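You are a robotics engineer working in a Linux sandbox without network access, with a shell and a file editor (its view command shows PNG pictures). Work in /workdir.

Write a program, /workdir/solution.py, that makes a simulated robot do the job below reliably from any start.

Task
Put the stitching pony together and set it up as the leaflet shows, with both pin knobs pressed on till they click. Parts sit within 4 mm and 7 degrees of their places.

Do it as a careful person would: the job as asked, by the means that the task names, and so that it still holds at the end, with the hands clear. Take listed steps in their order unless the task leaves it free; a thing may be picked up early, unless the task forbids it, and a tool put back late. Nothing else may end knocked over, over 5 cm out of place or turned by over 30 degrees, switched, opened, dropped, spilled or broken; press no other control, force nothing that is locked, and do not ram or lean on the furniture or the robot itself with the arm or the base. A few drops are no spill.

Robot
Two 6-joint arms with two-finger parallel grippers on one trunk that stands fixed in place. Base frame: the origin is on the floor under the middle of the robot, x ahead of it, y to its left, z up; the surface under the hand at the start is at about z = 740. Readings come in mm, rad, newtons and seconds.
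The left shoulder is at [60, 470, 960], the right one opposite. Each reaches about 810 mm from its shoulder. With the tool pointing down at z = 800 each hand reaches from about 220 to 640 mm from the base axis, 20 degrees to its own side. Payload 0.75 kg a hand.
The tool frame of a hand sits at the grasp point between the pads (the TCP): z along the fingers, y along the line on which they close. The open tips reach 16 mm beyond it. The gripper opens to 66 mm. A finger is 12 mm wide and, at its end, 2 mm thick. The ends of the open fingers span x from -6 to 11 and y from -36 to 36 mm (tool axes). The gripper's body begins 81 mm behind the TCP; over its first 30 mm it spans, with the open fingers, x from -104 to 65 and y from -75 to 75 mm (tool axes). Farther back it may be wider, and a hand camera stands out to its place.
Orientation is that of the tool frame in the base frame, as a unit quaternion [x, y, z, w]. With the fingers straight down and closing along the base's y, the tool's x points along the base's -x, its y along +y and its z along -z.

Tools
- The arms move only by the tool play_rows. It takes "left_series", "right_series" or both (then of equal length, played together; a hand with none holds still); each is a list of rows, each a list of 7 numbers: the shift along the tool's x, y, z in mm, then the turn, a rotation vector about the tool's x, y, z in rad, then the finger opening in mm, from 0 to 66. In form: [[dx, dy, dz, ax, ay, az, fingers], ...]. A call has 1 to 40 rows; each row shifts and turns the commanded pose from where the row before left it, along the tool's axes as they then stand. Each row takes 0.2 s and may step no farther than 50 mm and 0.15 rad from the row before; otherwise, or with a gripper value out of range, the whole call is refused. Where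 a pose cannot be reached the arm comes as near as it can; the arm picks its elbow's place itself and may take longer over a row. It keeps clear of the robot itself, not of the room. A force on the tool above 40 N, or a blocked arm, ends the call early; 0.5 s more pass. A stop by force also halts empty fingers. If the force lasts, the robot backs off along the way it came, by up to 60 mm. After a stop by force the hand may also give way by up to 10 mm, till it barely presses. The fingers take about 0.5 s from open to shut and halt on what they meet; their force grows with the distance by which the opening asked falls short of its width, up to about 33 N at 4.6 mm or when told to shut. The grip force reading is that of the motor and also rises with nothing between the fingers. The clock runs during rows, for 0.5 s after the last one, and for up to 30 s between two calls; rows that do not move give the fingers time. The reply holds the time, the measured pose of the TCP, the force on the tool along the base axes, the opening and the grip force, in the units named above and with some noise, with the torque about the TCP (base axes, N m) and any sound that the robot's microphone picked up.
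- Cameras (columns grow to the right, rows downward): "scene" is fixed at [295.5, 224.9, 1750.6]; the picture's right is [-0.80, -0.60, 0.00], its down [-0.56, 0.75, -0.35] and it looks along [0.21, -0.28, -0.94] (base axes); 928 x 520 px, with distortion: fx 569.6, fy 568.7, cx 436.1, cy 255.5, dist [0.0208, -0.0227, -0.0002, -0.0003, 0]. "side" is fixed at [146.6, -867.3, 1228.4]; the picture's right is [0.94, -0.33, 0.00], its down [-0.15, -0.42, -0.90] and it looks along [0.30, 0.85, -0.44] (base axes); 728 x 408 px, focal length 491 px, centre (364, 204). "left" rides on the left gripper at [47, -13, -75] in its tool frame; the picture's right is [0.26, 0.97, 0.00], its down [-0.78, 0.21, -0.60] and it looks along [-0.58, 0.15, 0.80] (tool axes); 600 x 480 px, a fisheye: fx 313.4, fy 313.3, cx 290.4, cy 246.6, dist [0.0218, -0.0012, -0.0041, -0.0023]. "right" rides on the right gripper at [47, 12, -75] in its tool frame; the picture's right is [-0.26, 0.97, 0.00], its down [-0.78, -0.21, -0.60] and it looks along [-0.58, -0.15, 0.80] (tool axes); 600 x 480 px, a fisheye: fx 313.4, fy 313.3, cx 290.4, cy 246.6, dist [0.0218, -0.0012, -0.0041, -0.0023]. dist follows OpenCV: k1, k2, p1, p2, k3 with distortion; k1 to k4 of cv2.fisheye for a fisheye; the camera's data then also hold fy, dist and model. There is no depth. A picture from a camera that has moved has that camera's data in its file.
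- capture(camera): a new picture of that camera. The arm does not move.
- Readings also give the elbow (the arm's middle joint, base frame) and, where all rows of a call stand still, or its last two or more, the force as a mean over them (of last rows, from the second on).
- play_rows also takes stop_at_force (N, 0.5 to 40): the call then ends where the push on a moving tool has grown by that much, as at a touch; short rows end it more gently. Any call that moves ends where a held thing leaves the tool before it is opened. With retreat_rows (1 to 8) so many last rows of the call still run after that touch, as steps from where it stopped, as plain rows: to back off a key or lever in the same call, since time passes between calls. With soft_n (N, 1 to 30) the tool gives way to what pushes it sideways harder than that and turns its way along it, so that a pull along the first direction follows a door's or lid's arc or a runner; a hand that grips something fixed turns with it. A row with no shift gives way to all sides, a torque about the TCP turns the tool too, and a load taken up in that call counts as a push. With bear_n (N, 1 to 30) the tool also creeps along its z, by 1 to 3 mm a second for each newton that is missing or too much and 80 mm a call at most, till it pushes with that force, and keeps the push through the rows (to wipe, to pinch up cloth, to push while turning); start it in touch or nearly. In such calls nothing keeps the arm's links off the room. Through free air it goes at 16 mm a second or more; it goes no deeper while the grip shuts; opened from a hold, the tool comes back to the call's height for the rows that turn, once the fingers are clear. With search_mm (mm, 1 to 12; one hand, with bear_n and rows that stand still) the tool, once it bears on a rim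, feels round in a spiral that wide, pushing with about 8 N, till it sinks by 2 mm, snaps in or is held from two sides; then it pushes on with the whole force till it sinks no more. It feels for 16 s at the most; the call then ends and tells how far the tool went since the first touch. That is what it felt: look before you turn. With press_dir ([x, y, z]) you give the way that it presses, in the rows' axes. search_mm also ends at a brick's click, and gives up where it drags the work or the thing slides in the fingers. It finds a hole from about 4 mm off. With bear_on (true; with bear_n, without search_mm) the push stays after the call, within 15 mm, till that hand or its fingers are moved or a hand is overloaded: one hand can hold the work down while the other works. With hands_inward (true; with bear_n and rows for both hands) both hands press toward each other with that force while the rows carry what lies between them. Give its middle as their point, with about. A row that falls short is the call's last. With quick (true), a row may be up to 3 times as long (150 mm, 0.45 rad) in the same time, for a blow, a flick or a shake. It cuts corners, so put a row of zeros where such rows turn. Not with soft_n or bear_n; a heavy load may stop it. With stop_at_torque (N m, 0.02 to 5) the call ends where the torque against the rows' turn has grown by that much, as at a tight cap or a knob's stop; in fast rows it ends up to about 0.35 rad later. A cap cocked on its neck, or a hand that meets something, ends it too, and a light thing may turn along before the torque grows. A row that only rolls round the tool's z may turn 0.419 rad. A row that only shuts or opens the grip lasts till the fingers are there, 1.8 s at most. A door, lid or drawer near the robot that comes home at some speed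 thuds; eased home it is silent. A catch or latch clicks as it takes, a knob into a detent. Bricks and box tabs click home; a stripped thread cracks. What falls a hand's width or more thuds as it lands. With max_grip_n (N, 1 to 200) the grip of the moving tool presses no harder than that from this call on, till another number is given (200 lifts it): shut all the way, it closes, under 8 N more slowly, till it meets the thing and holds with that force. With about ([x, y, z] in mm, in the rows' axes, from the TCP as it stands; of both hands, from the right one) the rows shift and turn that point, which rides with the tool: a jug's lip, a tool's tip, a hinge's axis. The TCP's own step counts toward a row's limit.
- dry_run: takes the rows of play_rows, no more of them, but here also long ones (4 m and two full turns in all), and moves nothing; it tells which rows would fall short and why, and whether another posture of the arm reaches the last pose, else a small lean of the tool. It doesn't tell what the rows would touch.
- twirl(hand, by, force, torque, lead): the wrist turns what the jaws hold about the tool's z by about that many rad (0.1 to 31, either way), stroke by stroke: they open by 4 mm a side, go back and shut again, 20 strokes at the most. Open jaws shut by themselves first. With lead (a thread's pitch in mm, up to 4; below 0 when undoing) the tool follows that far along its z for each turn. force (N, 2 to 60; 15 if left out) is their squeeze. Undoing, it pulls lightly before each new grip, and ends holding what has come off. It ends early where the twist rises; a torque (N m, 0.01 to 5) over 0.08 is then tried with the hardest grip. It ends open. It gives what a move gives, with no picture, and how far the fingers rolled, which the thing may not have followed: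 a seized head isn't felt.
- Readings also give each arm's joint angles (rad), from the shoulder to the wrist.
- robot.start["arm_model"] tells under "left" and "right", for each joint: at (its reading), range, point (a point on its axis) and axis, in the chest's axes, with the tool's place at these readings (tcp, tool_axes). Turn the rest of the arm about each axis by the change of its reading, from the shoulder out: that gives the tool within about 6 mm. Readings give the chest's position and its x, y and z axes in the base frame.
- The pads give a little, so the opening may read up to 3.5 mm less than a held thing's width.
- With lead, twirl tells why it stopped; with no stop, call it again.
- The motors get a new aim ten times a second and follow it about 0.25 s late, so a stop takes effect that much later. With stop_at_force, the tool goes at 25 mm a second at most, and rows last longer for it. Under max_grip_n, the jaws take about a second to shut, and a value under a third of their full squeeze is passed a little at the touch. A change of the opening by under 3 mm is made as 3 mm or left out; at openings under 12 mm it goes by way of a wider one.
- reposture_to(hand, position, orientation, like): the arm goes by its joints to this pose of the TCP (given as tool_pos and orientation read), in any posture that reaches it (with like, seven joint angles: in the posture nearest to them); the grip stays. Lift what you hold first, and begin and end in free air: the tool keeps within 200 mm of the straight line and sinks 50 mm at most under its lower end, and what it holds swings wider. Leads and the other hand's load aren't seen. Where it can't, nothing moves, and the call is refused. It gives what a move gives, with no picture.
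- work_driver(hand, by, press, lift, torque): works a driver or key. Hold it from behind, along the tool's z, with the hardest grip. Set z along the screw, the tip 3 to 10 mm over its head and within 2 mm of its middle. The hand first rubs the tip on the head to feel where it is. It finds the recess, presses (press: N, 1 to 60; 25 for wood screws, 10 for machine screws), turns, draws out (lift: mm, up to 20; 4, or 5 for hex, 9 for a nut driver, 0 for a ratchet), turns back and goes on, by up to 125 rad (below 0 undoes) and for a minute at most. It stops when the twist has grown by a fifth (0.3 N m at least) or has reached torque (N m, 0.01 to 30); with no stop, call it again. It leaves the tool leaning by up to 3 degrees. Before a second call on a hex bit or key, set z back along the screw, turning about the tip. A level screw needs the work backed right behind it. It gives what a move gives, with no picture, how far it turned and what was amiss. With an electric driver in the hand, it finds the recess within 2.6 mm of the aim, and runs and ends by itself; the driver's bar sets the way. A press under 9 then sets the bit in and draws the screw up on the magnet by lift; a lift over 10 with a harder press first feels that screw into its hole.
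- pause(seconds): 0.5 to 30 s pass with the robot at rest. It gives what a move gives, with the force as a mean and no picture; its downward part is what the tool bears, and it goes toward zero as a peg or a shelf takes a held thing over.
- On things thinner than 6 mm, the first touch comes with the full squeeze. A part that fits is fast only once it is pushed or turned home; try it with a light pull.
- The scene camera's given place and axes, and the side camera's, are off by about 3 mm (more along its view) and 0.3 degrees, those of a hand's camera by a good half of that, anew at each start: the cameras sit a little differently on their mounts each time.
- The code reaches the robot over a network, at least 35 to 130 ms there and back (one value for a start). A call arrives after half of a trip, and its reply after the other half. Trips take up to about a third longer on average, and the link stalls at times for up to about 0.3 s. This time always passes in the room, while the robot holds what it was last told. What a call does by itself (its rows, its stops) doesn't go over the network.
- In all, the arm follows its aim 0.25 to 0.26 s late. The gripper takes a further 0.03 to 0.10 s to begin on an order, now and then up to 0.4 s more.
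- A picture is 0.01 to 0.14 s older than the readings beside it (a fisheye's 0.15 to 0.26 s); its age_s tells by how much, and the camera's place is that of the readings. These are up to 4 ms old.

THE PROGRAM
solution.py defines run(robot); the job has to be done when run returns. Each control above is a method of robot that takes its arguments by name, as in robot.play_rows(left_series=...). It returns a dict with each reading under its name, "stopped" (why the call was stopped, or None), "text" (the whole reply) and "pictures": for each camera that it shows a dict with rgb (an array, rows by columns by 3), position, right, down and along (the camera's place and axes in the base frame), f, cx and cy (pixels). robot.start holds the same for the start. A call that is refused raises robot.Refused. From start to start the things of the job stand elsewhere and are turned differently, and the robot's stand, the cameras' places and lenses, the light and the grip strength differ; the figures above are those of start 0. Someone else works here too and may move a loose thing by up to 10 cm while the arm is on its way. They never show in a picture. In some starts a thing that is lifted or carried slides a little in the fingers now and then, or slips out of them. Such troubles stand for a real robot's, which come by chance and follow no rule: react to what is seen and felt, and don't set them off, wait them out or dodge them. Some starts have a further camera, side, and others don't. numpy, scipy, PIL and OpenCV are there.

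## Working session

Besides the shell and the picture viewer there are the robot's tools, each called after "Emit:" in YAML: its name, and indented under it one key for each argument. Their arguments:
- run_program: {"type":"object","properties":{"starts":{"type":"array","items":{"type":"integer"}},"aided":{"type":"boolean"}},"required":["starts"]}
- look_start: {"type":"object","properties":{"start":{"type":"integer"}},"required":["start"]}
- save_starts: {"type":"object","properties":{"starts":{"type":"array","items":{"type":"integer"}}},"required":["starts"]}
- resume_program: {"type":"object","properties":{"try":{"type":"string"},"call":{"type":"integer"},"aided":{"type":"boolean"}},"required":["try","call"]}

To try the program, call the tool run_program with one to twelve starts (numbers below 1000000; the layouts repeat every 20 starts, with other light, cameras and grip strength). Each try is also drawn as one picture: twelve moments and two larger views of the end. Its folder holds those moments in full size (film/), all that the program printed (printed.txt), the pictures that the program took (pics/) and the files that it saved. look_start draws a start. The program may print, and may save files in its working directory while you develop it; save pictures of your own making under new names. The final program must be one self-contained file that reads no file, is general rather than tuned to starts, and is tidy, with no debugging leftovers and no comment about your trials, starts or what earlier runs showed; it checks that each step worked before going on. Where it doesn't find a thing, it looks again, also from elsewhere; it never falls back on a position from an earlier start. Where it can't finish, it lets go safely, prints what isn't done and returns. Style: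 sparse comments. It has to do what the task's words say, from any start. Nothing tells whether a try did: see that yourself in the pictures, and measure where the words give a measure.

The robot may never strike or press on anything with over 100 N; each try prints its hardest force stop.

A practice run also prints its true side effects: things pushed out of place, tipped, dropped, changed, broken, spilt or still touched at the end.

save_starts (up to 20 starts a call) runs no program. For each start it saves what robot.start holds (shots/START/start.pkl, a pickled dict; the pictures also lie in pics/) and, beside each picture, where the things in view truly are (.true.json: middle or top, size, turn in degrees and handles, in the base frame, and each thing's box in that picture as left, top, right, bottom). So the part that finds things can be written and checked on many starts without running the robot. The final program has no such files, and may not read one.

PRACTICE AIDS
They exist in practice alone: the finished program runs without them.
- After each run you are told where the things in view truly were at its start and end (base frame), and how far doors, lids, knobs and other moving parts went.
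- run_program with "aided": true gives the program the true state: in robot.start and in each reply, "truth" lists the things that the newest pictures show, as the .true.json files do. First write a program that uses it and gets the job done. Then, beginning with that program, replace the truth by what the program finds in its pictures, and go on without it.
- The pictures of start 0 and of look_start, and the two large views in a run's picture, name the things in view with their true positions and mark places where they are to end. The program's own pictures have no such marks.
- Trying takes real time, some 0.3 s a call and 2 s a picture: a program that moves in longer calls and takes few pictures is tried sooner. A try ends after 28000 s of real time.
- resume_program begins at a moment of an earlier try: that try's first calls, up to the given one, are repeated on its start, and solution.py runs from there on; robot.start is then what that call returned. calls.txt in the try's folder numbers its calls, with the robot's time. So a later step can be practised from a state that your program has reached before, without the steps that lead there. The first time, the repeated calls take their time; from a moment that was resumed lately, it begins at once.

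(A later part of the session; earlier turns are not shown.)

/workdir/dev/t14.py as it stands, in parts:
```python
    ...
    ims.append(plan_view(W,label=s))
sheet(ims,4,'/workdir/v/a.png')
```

View /workdir/runs/035_start76/film.png

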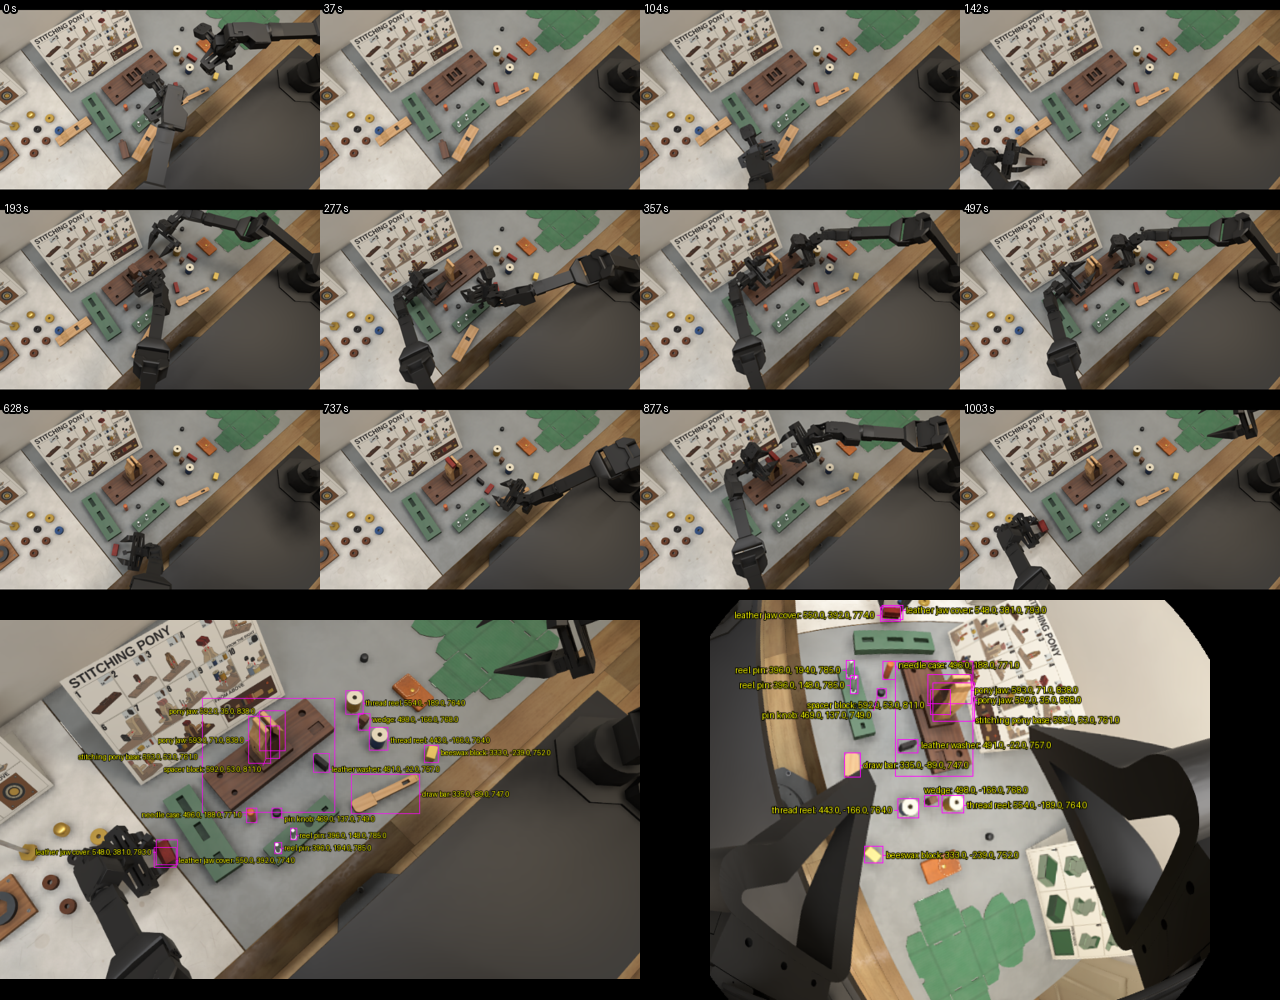

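View /workdir/runs/035_start69/film.png

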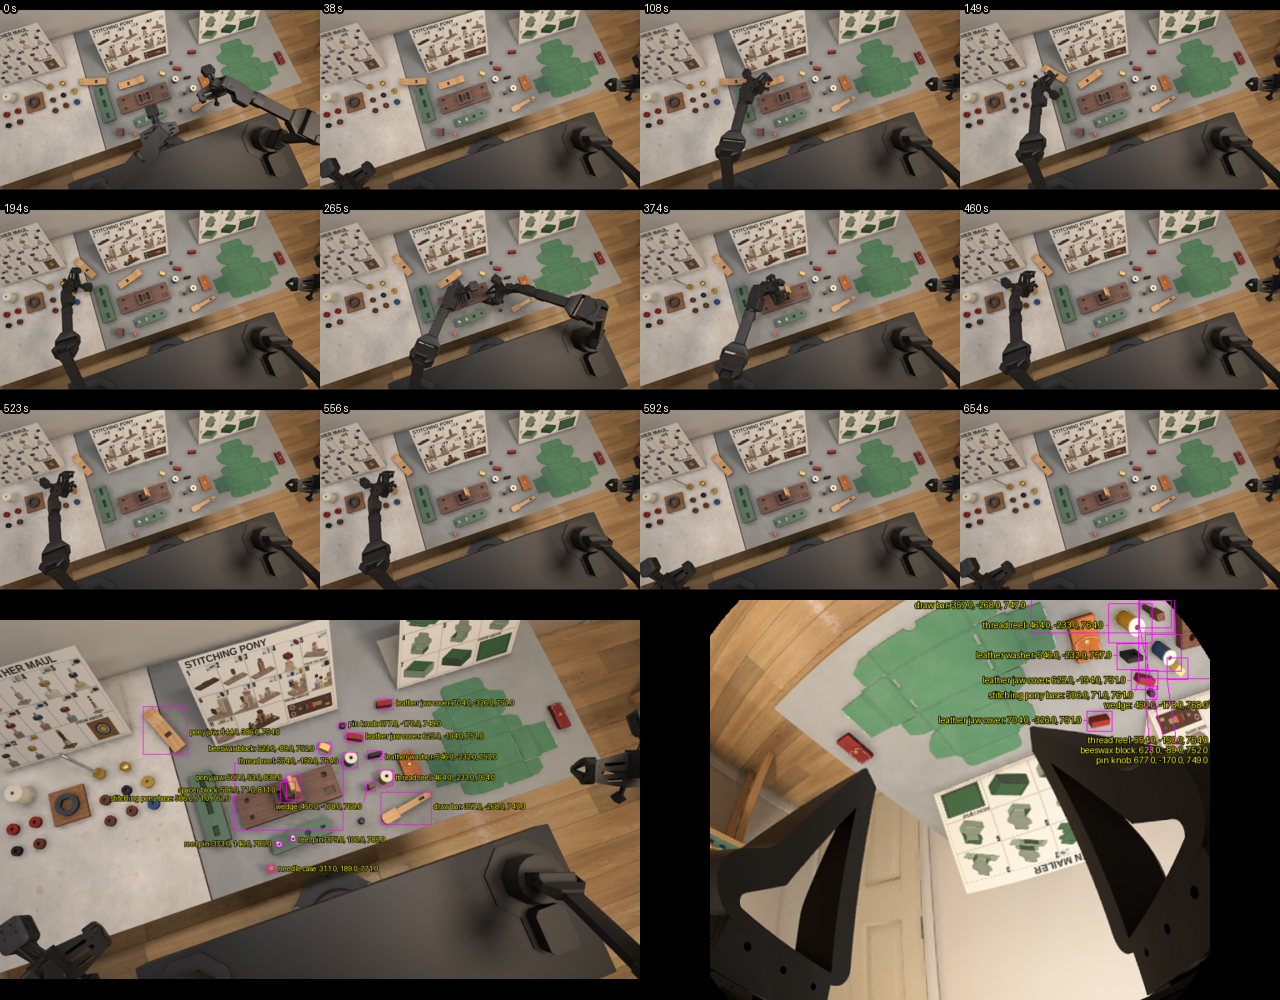

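```bash
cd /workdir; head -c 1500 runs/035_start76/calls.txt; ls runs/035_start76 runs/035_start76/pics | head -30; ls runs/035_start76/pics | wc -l
```

```text
1 0.8 s reposture_to
2 4.4 s play_rows
3 5.1 s reposture_to
4 8.7 s play_rows
5 8.8 s capture
6 8.9 s capture
7 12.9 s play_rows
8 12.9 s capture
9 15.6 s play_rows
10 15.6 s capture
11 19.8 s play_rows
12 19.9 s capture
13 24.5 s play_rows
14 24.6 s capture
15 29.8 s play_rows
16 29.9 s capture
17 34.1 s play_rows
18 34.2 s capture
19 37.2 s play_rows
20 41.2 s play_rows
21 41.3 s capture
22 43.9 s play_rows
23 43.9 s capture
24 48.2 s play_rows
25 48.2 s capture
26 52.9 s play_rows
27 52.9 s capture
28 58.1 s play_rows
29 58.2 s capture
30 62.4 s play_rows
31 62.5 s capture
32 65.5 s play_rows
33 90.6 s capture
34 90.7 s capture
35 103.5 s play_rows
36 103.6 s capture
37 105.9 s play_rows
38 107.1 s play_rows
39 107.1 s capture
40 108.4 s play_rows
41 109.4 s pause
42 109.5 s capture
43 110.7 s play_rows
44 111.8 s pause
45 111.8 s capture
46 113.0 s play_rows
47 113.1 s capture
48 114.5 s play_rows
49 115.9 s play_rows
50 117.0 s pause
51 117.1 s capture
52 118.1 s play_rows
53 124.0 s play_rows
54 124.1 s capture
55 125.8 s play_rows
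56 125.8 s capture
57 127.2 s play_rows
58 128.2 s play_rows
59 129.0 s play_rows
60 130.0 s play_rows
61 130.8 s play_rows
62 131.9 s play_rows
63 133.9 s play_rows
64 135.0 s pause
65 135.0 s capture
66 135.2 s capture
67 135.3 s capture
68 138.4 s play_rows
69 138.5 s capture
70 140.8 s play_rows
71 142.4 s play_rows
72 142.5 s capture
73 143.8 s play_rows
74 144.8 s pause
75 144.9 s capture
76 145.7 s play_rows
77 146.9 s play_rows
78 147runs/035_start76:
calls.txt
film
film.png
pics
printed.txt
solution.py

runs/035_start76/pics:
000_left.json
000_left.png
000_right.json
000_right.png
000_scene.json
000_scene.png
000_side.json
000_side.png
006_scene.json
006_scene.png
007_side.json
007_side.png
009_left.json
009_left.png
012_left.json
012_left.png
014_left.json
014_left.png
017_left.json
017_left.png
020_left.json
404
```

```bash
cd /workdir; cat > dev/sheet.py <<'EOF'
"""sheet.py RUN cols scale name[:x0,y0,x1,y1]... -> v/a.png (pictures from pics/)"""
import sys,glob,cv2,numpy as np
run,cols,w=sys.argv[1],int(sys.argv[2]),int(sys.argv[3]); ims=[]
for a in sys.argv[4:]:
    n,_,c=a.partition(':'); f=sorted(glob.glob(f'/workdir/runs/{run}/pics/{n}*.png'))[0]; im=cv2.imread(f)
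    if c: x0,y0,x1,y1=map(int,c.split(',')); im=im[y0:y1,x0:x1]
    im=cv2.resize(im,(w,int(w*.8)),interpolation=cv2.INTER_AREA); cv2.putText(im,f.split('/')[-1][:-4],(3,14),0,.5,(0,255,255),1); ims.append(im)
ims+=[0*ims[0]]*(-len(ims)%cols)
cv2.imwrite('/workdir/v/a.png',np.vstack([np.hstack(ims[i:i+cols]) for i in range(0,len(ims),cols)]))
EOF
ls runs/035_start69/pics/*.png | xargs -n1 basename | sed 's/.png//' | tr '\n' ' '; sed -n '33,125p' runs/035_start69/calls.txt | awk '{printf "%s:%s:%s ", $1,$2,substr($4,1,4)}'
```

```text
000_left 000_right 000_scene 000_side 006_scene 007_side 009_left 012_left 014_left 017_left 020_left 022_left 026_right 029_right 031_right 034_right 037_right 039_right 042_scene 043_side 046_left 050_left 057_left 058_scene 059_side 061_left 065_left 071_left 072_scene 073_side 075_left 079_left 085_left 086_scene 087_side 089_left 093_left 100_left 101_scene 102_side 104_left 107_left 114_left 115_scene 116_side 118_left 121_left 124_left 127_left 131_left 133_left 137_left 140_left 142_left 144_right 145_left 148_right 149_left 165_right 166_left 172_right 173_left 174_scene 175_side 179_left 181_left 184_left 189_left 191_left 195_left 199_left 201_left 211_left 212_scene 213_side 215_left 218_left 221_left 230_left 232_left 236_left 241_left 245_left 247_right 248_left 251_right 252_left 273_right 274_left 279_right 280_left 281_scene 282_side 285_left 288_scene 289_side 291_scene 292_side 294_left 296_left 300_left 303_scene 304_side 306_scene 307_side 309_left 311_left 314_left 318_scene 319_side 321_scene 322_side 324_left 326_left 329_left 333_scene 334_side 336_scene 337_side 339_left 341_left 344_left 347_scene 348_side 350_scene 351_side 353_left 355_left 358_left 361_scene 362_side 364_scene 365_side 367_left 369_left 372_left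 375_scene 376_side 378_scene 379_side 381_left 383_left 386_left 33:92.3:capt 34:92.5:capt 35:108.0:play 36:108.1:capt 37:113.5:play 38:115.1:play 39:115.2:capt 40:116.0:play 41:116.9:play 42:119.7:play 43:121.3:play 44:124.7:play 45:124.8:capt 46:125.0:capt 47:125.2:capt 48:128.0:play 49:128.1:capt 50:137.1:play 51:138.8:play 52:138.9:capt 53:139.7:play 54:143.7:play 55:145.4:play 56:148.7:play 57:148.8:capt 58:149.1:capt 59:149.2:capt 60:150.8:play 61:150.9:capt 62:159.8:play 63:161.4:play 64:161.5:capt 65:164.2:play 66:165.8:play 67:167.5:play 68:171.2:play 69:171.3:capt 70:171.5:capt 71:171.7:capt 72:173.2:play 73:173.3:capt 74:180.1:play 75:181.5:play 76:181.6:capt 77:182.5:play 78:183.3:play 79:186.9:play 80:188.5:play 81:194.0:play 82:194.1:capt 83:194.4:capt 84:194.5:capt 85:196.1:play 86:196.2:capt 87:202.2:play 88:203.7:play 89:203.8:capt 90:204.6:play 91:205.4:play 92:207.9:play 93:209.5:play 94:213.1:play 95:213.2:capt 96:213.4:capt 97:213.6:capt 98:215.1:play 99:215.2:capt 100:225.8:play 101:225.9:capt 102:231.2:play 103:232.8:play 104:232.9:capt 105:234.2:play 106:235.3:paus 107:235.4:capt 108:236.7:play 109:237.8:paus 110:237.9:capt 111:239.1:play 112:239.2:capt 113:240.7:play 114:242.1:play 115:243.2:paus 116:243.3:capt 117:251.3:play 118:251.4:capt 119:253.2:play 120:253.3:capt 121:258.2:play 122:258.3:capt 123:258.4:capt 124:259.3:play 125:260.4:paus 
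```

```bash
cd /workdir; c=:180,110,430,310; python3 dev/sheet.py 035_start69 4 375 042_scene$c 058_scene$c 072_scene$c 086_scene$c 101_scene$c 115_scene$c 174_scene$c 281_scene$c 046_left 050_left 057_left 071_left
```

```text
(no output)
```

View /workdir/v/a.png

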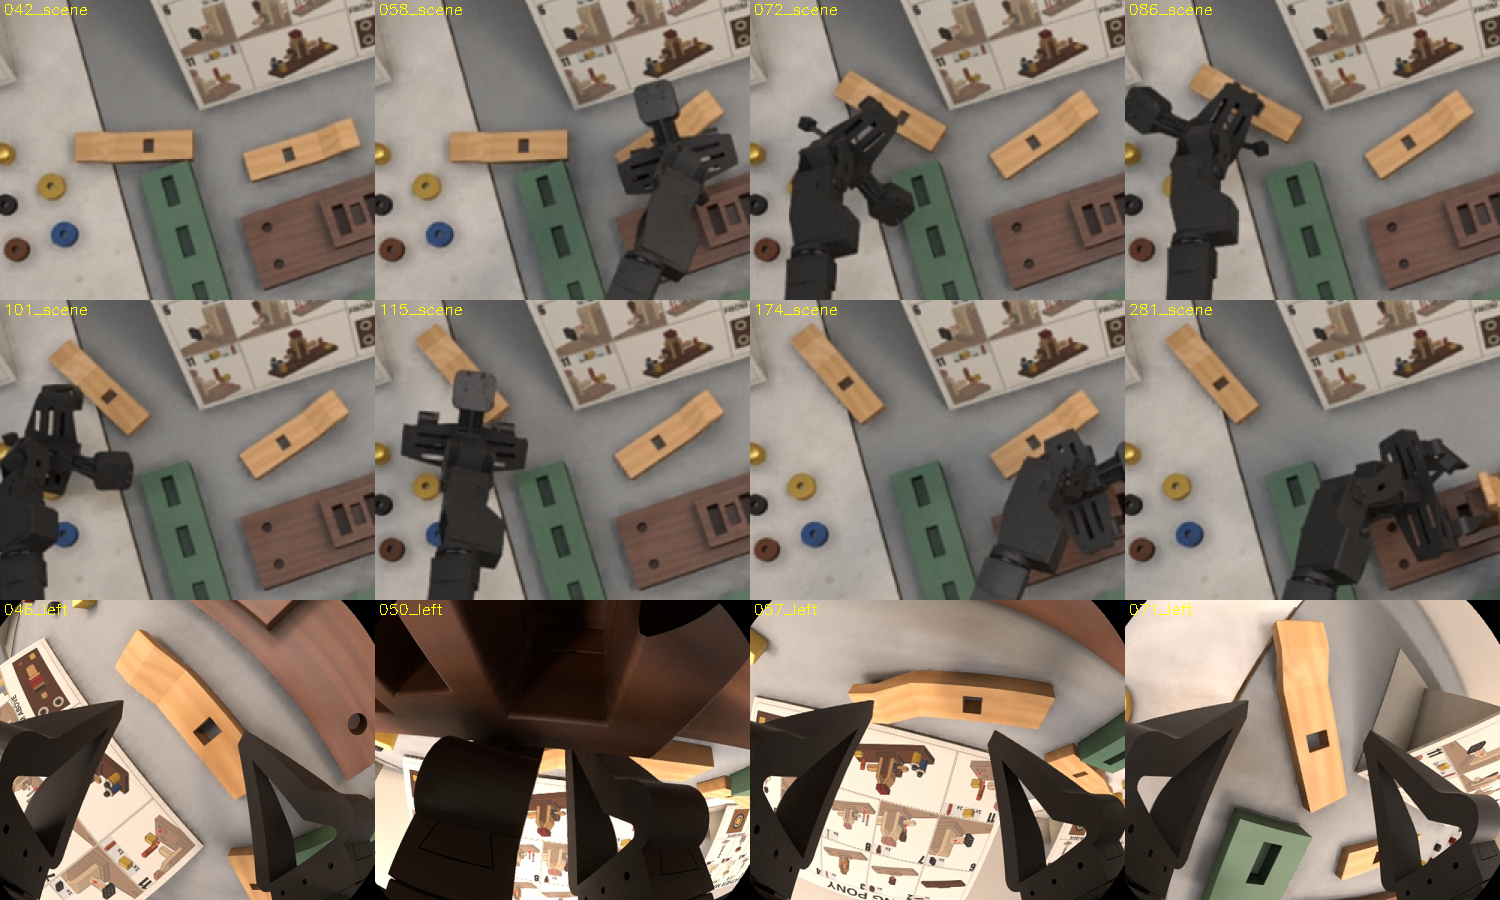

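```bash
cd /workdir; grep -H -E "NUDGE|  nudge" runs/02[3-9]*/log.txt runs/03*/log.txt | cut -c6-190 | head -90
```

```text
029_start25/log.txt:1227/377 NUDGE spacer right [478.5 6.0 815.9] [18.4 12.2 0.0] [0.9 0.1 -0.5] 847.97 1.36 [498.0 14.7 815.9] 8.57
029_start25/log.txt:1232/378   nudge [-9.4 9.0 -1.9] [-7.2 -6.9 2.5]
029_start25/log.txt:1236/379   NUDGED True [17.3 0.2 5.4] 8.81
029_start27/log.txt:1153/359 NUDGE blue reel left [516.3 89.0 759.1] [-30.8 1.4 0.0] [0.4 -0.2 -0.9] 774.46 0.33 [486.5 94.0 759.1] 8.10
029_start27/log.txt:1158/360   nudge [2.5 -0.7 5.4] [8.0 -6.4 -3.2]
029_start27/log.txt:1162/361   NUDGED True [8.3 -5.5 -0.1] 8.45
029_start27/log.txt:1166/364 NUDGE blue reel left [494.9 88.5 758.9] [34.3 6.8 0.0] [0.1 -0.2 -1.0] 780.74 0.55 [529.4 93.4 758.9] 4.23
029_start27/log.txt:1169/365   nudge [-1.2 -2.5 0.7] [-6.9 4.1 1.9]
029_start27/log.txt:1172/366   NUDGED True [-5.4 2.2 0.1] 8.32
029_start27/log.txt:1176/369 NUDGE blue reel left [524.1 95.7 758.9] [20.0 12.0 0.0] [0.0 0.0 -1.0] 776.78 1.00 [540.7 97.3 758.9] 23.85
029_start27/log.txt:1181/370   nudge [0.1 -0.4 -0.5] [-7.8 7.3 2.0]
029_start27/log.txt:1184/371   NUDGED True [2.3 0.2 0.1] 18.56
029_start27/log.txt:1188/374 NUDGE blue reel left [542.9 97.4 758.9] [33.1 3.0 0.0] [0.5 -0.2 -0.8] 776.32 0.35 [576.0 98.2 758.9] 5.17
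029_start27/log.txt:1192/375   nudge [0.0 -0.9 0.3] [-5.0 4.1 1.9]
029_start27/log.txt:1195/376   NUDGED True [-2.1 0.6 0.1] 1.74
029_start27/log.txt:1199/379 NUDGE blue reel left [573.9 98.8 758.9] [33.7 6.7 -0.0] [0.4 -0.0 -0.9] 781.59 -4.87 [607.4 101.3 758.9] 9.68
029_start27/log.txt:1202/380   nudge [0.0 -1.3 0.2] [-7.2 6.8 1.6]
029_start27/log.txt:1205/381   NUDGED True [-2.2 -2.0 0.0] 0.82
031_start1000/log.txt:641/216 NUDGE cover right [708.1 -160.3 748.9] [18.4 -10.3 0.0] [0.5 0.3 -0.8] 761.49 -0.12 [720.4 -165.1 748.9] 34.02
031_start1000/log.txt:646/217   nudge [-0.6 -0.0 -0.2] [-11.5 -4.3 2.5]
031_start1000/log.txt:649/218   NUDGED True [4.1 3.9 0.0] 22.73
031_start41/log.txt:36/17 NUDGE jaw left [663.3 228.6 748.9] [-45.0 18.7 0.0] [0.4 -0.4 -0.8] 769.64 2.77 [627.5 235.1 748.9] 24.76
031_start41/log.txt:41/18   nudge [0.6 -1.8 1.8] [10.8 -2.1 -3.6]
031_start41/log.txt:44/19   NUDGED True [-1.4 2.9 0.2] 6.79
031_start41/log.txt:48/22 NUDGE jaw left [626.0 238.0 749.1] [32.3 -15.0 0.0] [0.3 -0.1 -1.0] 760.47 -3.85 [633.3 230.4 749.1] 19.30
031_start41/log.txt:53/23   nudge [-0.4 -0.6 0.4] [-12.0 6.6 2.2]
031_start41/log.txt:56/24   NUDGED True [9.2 6.1 0.0] 6.56
031_start49/log.txt:36/17 NUDGE jaw left [631.8 117.2 753.7] [-36.7 -2.8 0.0] [0.3 -0.5 -0.8] 757.16 -2.32 [621.1 110.9 753.7] 19.58
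031_start49/log.txt:40/18   nudge [0.9 -0.6 1.5] [11.1 -2.9 -5.3]
031_start49/log.txt:43/19   NUDGED True [2.6 -1.3 0.0] 1.47
031_start49/log.txt:47/22 NUDGE jaw left [715.4 347.8 753.9] [43.7 -40.5 -0.0] [0.5 -0.3 -0.8] 767.90 13.52 [735.0 309.3 753.9] 27.35
031_start49/log.txt:51/23   nudge [1.3 0.7 1.5] [-13.2 0.7 3.7]
031_start49/log.txt:54/24   NUDGED True [10.1 19.6 -0.2] 3.59
031_start49/log.txt:58/27 NUDGE jaw left [745.0 328.9 753.6] [21.1 -9.1 0.0] [0.7 -0.3 -0.6] 764.76 5.07 [755.2 325.8 753.6] 14.05
031_start49/log.txt:63/28   nudge [0.2 -0.7 0.4] [-9.6 0.8 4.6]
031_start49/log.txt:66/29   NUDGED True [-3.4 -4.0 0.3] 1.78
031_start49/log.txt:70/32 NUDGE jaw left [751.7 321.7 753.9] [11.3 -21.3 -0.0] [0.6 -0.4 -0.6] 760.54 3.18 [757.9 302.1 753.9] 10.19
031_start49/log.txt:75/33   nudge [-0.2 -0.0 1.1] [-9.6 1.2 3.7]
031_start49/log.txt:78/34   NUDGED True [3.4 2.6 -0.1] 0.54
031_start50/log.txt:63/26 NUDGE jaw left [767.1 347.8 753.9] [-7.9 43.4 -0.0] [0.6 -0.1 -0.8] 767.67 11.50 [777.4 380.7 753.9] 14.21
031_start50/log.txt:68/27   nudge [0.8 -1.2 2.6] [13.6 -5.3 -5.0]
031_start50/log.txt:71/28   NUDGED True [3.2 -6.8 -0.1] 5.04
031_start50/log.txt:75/31 NUDGE jaw left [780.6 373.9 753.9] [20.2 59.1 0.0] [0.6 -0.1 -0.8] 765.45 2.09 [814.7 404.4 753.9] 21.63
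031_start50/log.txt:79/32   nudge [1.7 0.4 2.7] [-9.8 0.9 2.6]
031_start50/log.txt:82/33   NUDGED True [5.5 -2.0 0.0] 0.99
032_start30/log.txt:65/26 NUDGE jaw left [767.0 347.4 753.9] [6.1 66.4 -0.0] [0.5 -0.2 -0.8] 767.71 8.28 [794.6 388.8 753.9] 22.68
032_start30/log.txt:70/27   nudge [-0.8 -1.2 0.7] [10.6 -2.0 -4.6]
032_start30/log.txt:73/28   NUDGED True [2.6 -1.5 -0.2] 6.29
032_start30/log.txt:77/31 NUDGE jaw left [797.2 387.3 753.7] [4.7 35.3 -0.0] [0.4 -0.1 -0.9] 769.83 0.65 [812.4 404.7 753.7] 14.28
032_start30/log.txt:82/32   nudge [-0.4 0.3 0.3] [17.1 -2.2 -3.8]
032_start30/log.txt:85/33   NUDGED True [2.7 -1.3 0.2] 5.03
032_start30/log.txt:89/36 NUDGE jaw left [815.1 403.5 753.9] [-23.2 61.8 0.0] [0.7 -0.0 -0.7] 771.80 -3.76 [813.5 432.0 753.9] 36.72
032_start30/log.txt:94/37   nudge [2.7 -1.0 9.0] [10.6 -2.7 -4.8]
032_start30/log.txt:97/38   NUDGED True [6.0 -27.3 0.1] 11.55
```

```bash
cd /workdir; ls runs/035_start76/pics/*.png | xargs -n1 basename | sed 's/.png//' | tr '\n' ' '; awk '$1>190 && $4=="capture" {printf "%s:%s ", $1,$2}' runs/035_start76/calls.txt
```

```text
000_left 000_right 000_scene 000_side 006_scene 007_side 009_left 012_left 014_left 017_left 020_left 022_left 026_right 029_right 031_right 034_right 037_right 039_right 042_scene 043_side 046_left 049_left 053_left 056_left 058_left 063_left 067_left 069_left 079_left 080_scene 081_side 083_left 087_left 090_left 095_left 098_left 102_left 105_left 107_left 109_right 110_left 114_right 115_left 128_right 129_left 135_right 136_left 137_scene 138_side 143_left 145_left 148_left 155_left 157_left 161_left 166_left 170_left 172_right 173_left 177_right 178_left 195_right 196_left 201_right 202_left 203_scene 204_side 207_left 209_left 213_left 218_left 220_left 224_left 230_left 234_left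 237_right 238_left 241_right 242_left 255_right 256_left 259_right 260_left 272_right 273_left 276_right 277_left 286_right 287_left 290_right 291_left 304_right 305_left 308_right 309_left 322_right 323_left 326_right 327_left 345_right 346_left 351_right 352_left 353_scene 354_side 357_right 359_right 362_right 368_right 371_right 375_right 377_right 379_right 386_right 388_right 389_scene 390_side 393_left 395_left 396_scene 397_side 399_scene 400_side 402_right 404_right 407_left 409_left 411_left 415_left 423_left 425_left 429_left 431_left 433_left 442_left 443_scene 444_side 446_left 448_left 451_left 457_left 459_left 463_left 466_left 469_left 471_right 472_left 475_right 476_left 493_right 494_left 499_right 500_left 501_scene 502_side 505_right 507_right 510_right 518_right 520_right 524_right 526_right 529_right 537_right 538_scene 539_side 542_left 544_left 547_left 554_left 556_left 560_left 562_left 566_left 568_right 569_left 572_right 573_left 580_right 581_left 584_right 585_left 605_right 606_left 611_right 612_left 624_right 625_left 629_right 630_left 645_right 646_left 651_right 652_left 667_right 668_left 671_right 672_left 685_right 686_left 691_left 693_left 192:296.0 194:297.3 198:301.2 203:320.1 207:325.4 209:330.6 210:330.8 213:332.9 214:333.1 226:358.6 227:358.8 230:360.9 231:361.0 242:386.0 243:386.1 246:388.3 247:388.4 255:411.3 256:411.4 259:414.0 260:414.1 272:439.7 273:439.8 276:441.9 277:442.1 289:467.5 290:467.6 293:469.8 294:469.9 311:491.6 312:491.7 317:496.7 318:496.8 319:496.9 320:497.0 323:513.2 325:515.6 328:517.9 334:522.6 336:523.9 340:527.8 342:532.2 344:533.9 351:541.6 353:543.8 354:544.0 355:544.1 358:556.1 360:561.7 361:562.0 362:562.1 364:568.1 365:568.2 367:572.4 369:576.7 372:588.0 374:594.0 376:596.5 379:598.9 387:605.1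 389:606.4 393:610.4 395:616.8 397:618.5 406:628.0 407:628.1 408:628.2 410:634.2 412:636.2 415:638.5 421:643.2 423:644.5 427:648.4 430:660.1 432:661.9 434:666.9 435:667.1 438:669.1 439:669.2 456:685.0 457:685.1 462:690.3 463:690.5 464:690.7 465:690.8 468:702.5 470:704.5 473:706.9 481:713.3 483:714.6 487:718.7 489:726.4 491:728.1 499:736.8 500:736.9 501:737.0 504:750.1 506:753.3 509:755.5 516:761.1 518:762.4 522:766.4 524:773.5 527:776.4 529:781.4 530:781.8 533:784.0 534:784.2 541:806.2 542:806.5 545:808.8 546:809.1 565:843.7 566:844.0 571:849.0 572:849.2 584:875.0 585:875.2 588:877.4 589:877.6 604:908.0 605:908.3 610:913.2 611:913.5 625:940.6 626:940.9 629:943.3 630:943.6 643:968.2 644:968.4 649:981.5 651:983.4 
```

```bash
cd /workdir; python3 dev/sheet.py 035_start76 4 400 547_left 566_left 568_right 569_left 572_right 573_left 580_right 581_left 584_right 585_left 605_right 606_left 624_right 625_left 685_right 686_left; cp v/a.png v/b.png;  python3 dev/sheet.py 035_start76 4 400 237_right 238_left 241_right 242_left 255_right 256_left 272_right 273_left 322_right 323_left 345_right 346_left 475_right 476_left 499_right 500_left
```

```text
(no output)
```

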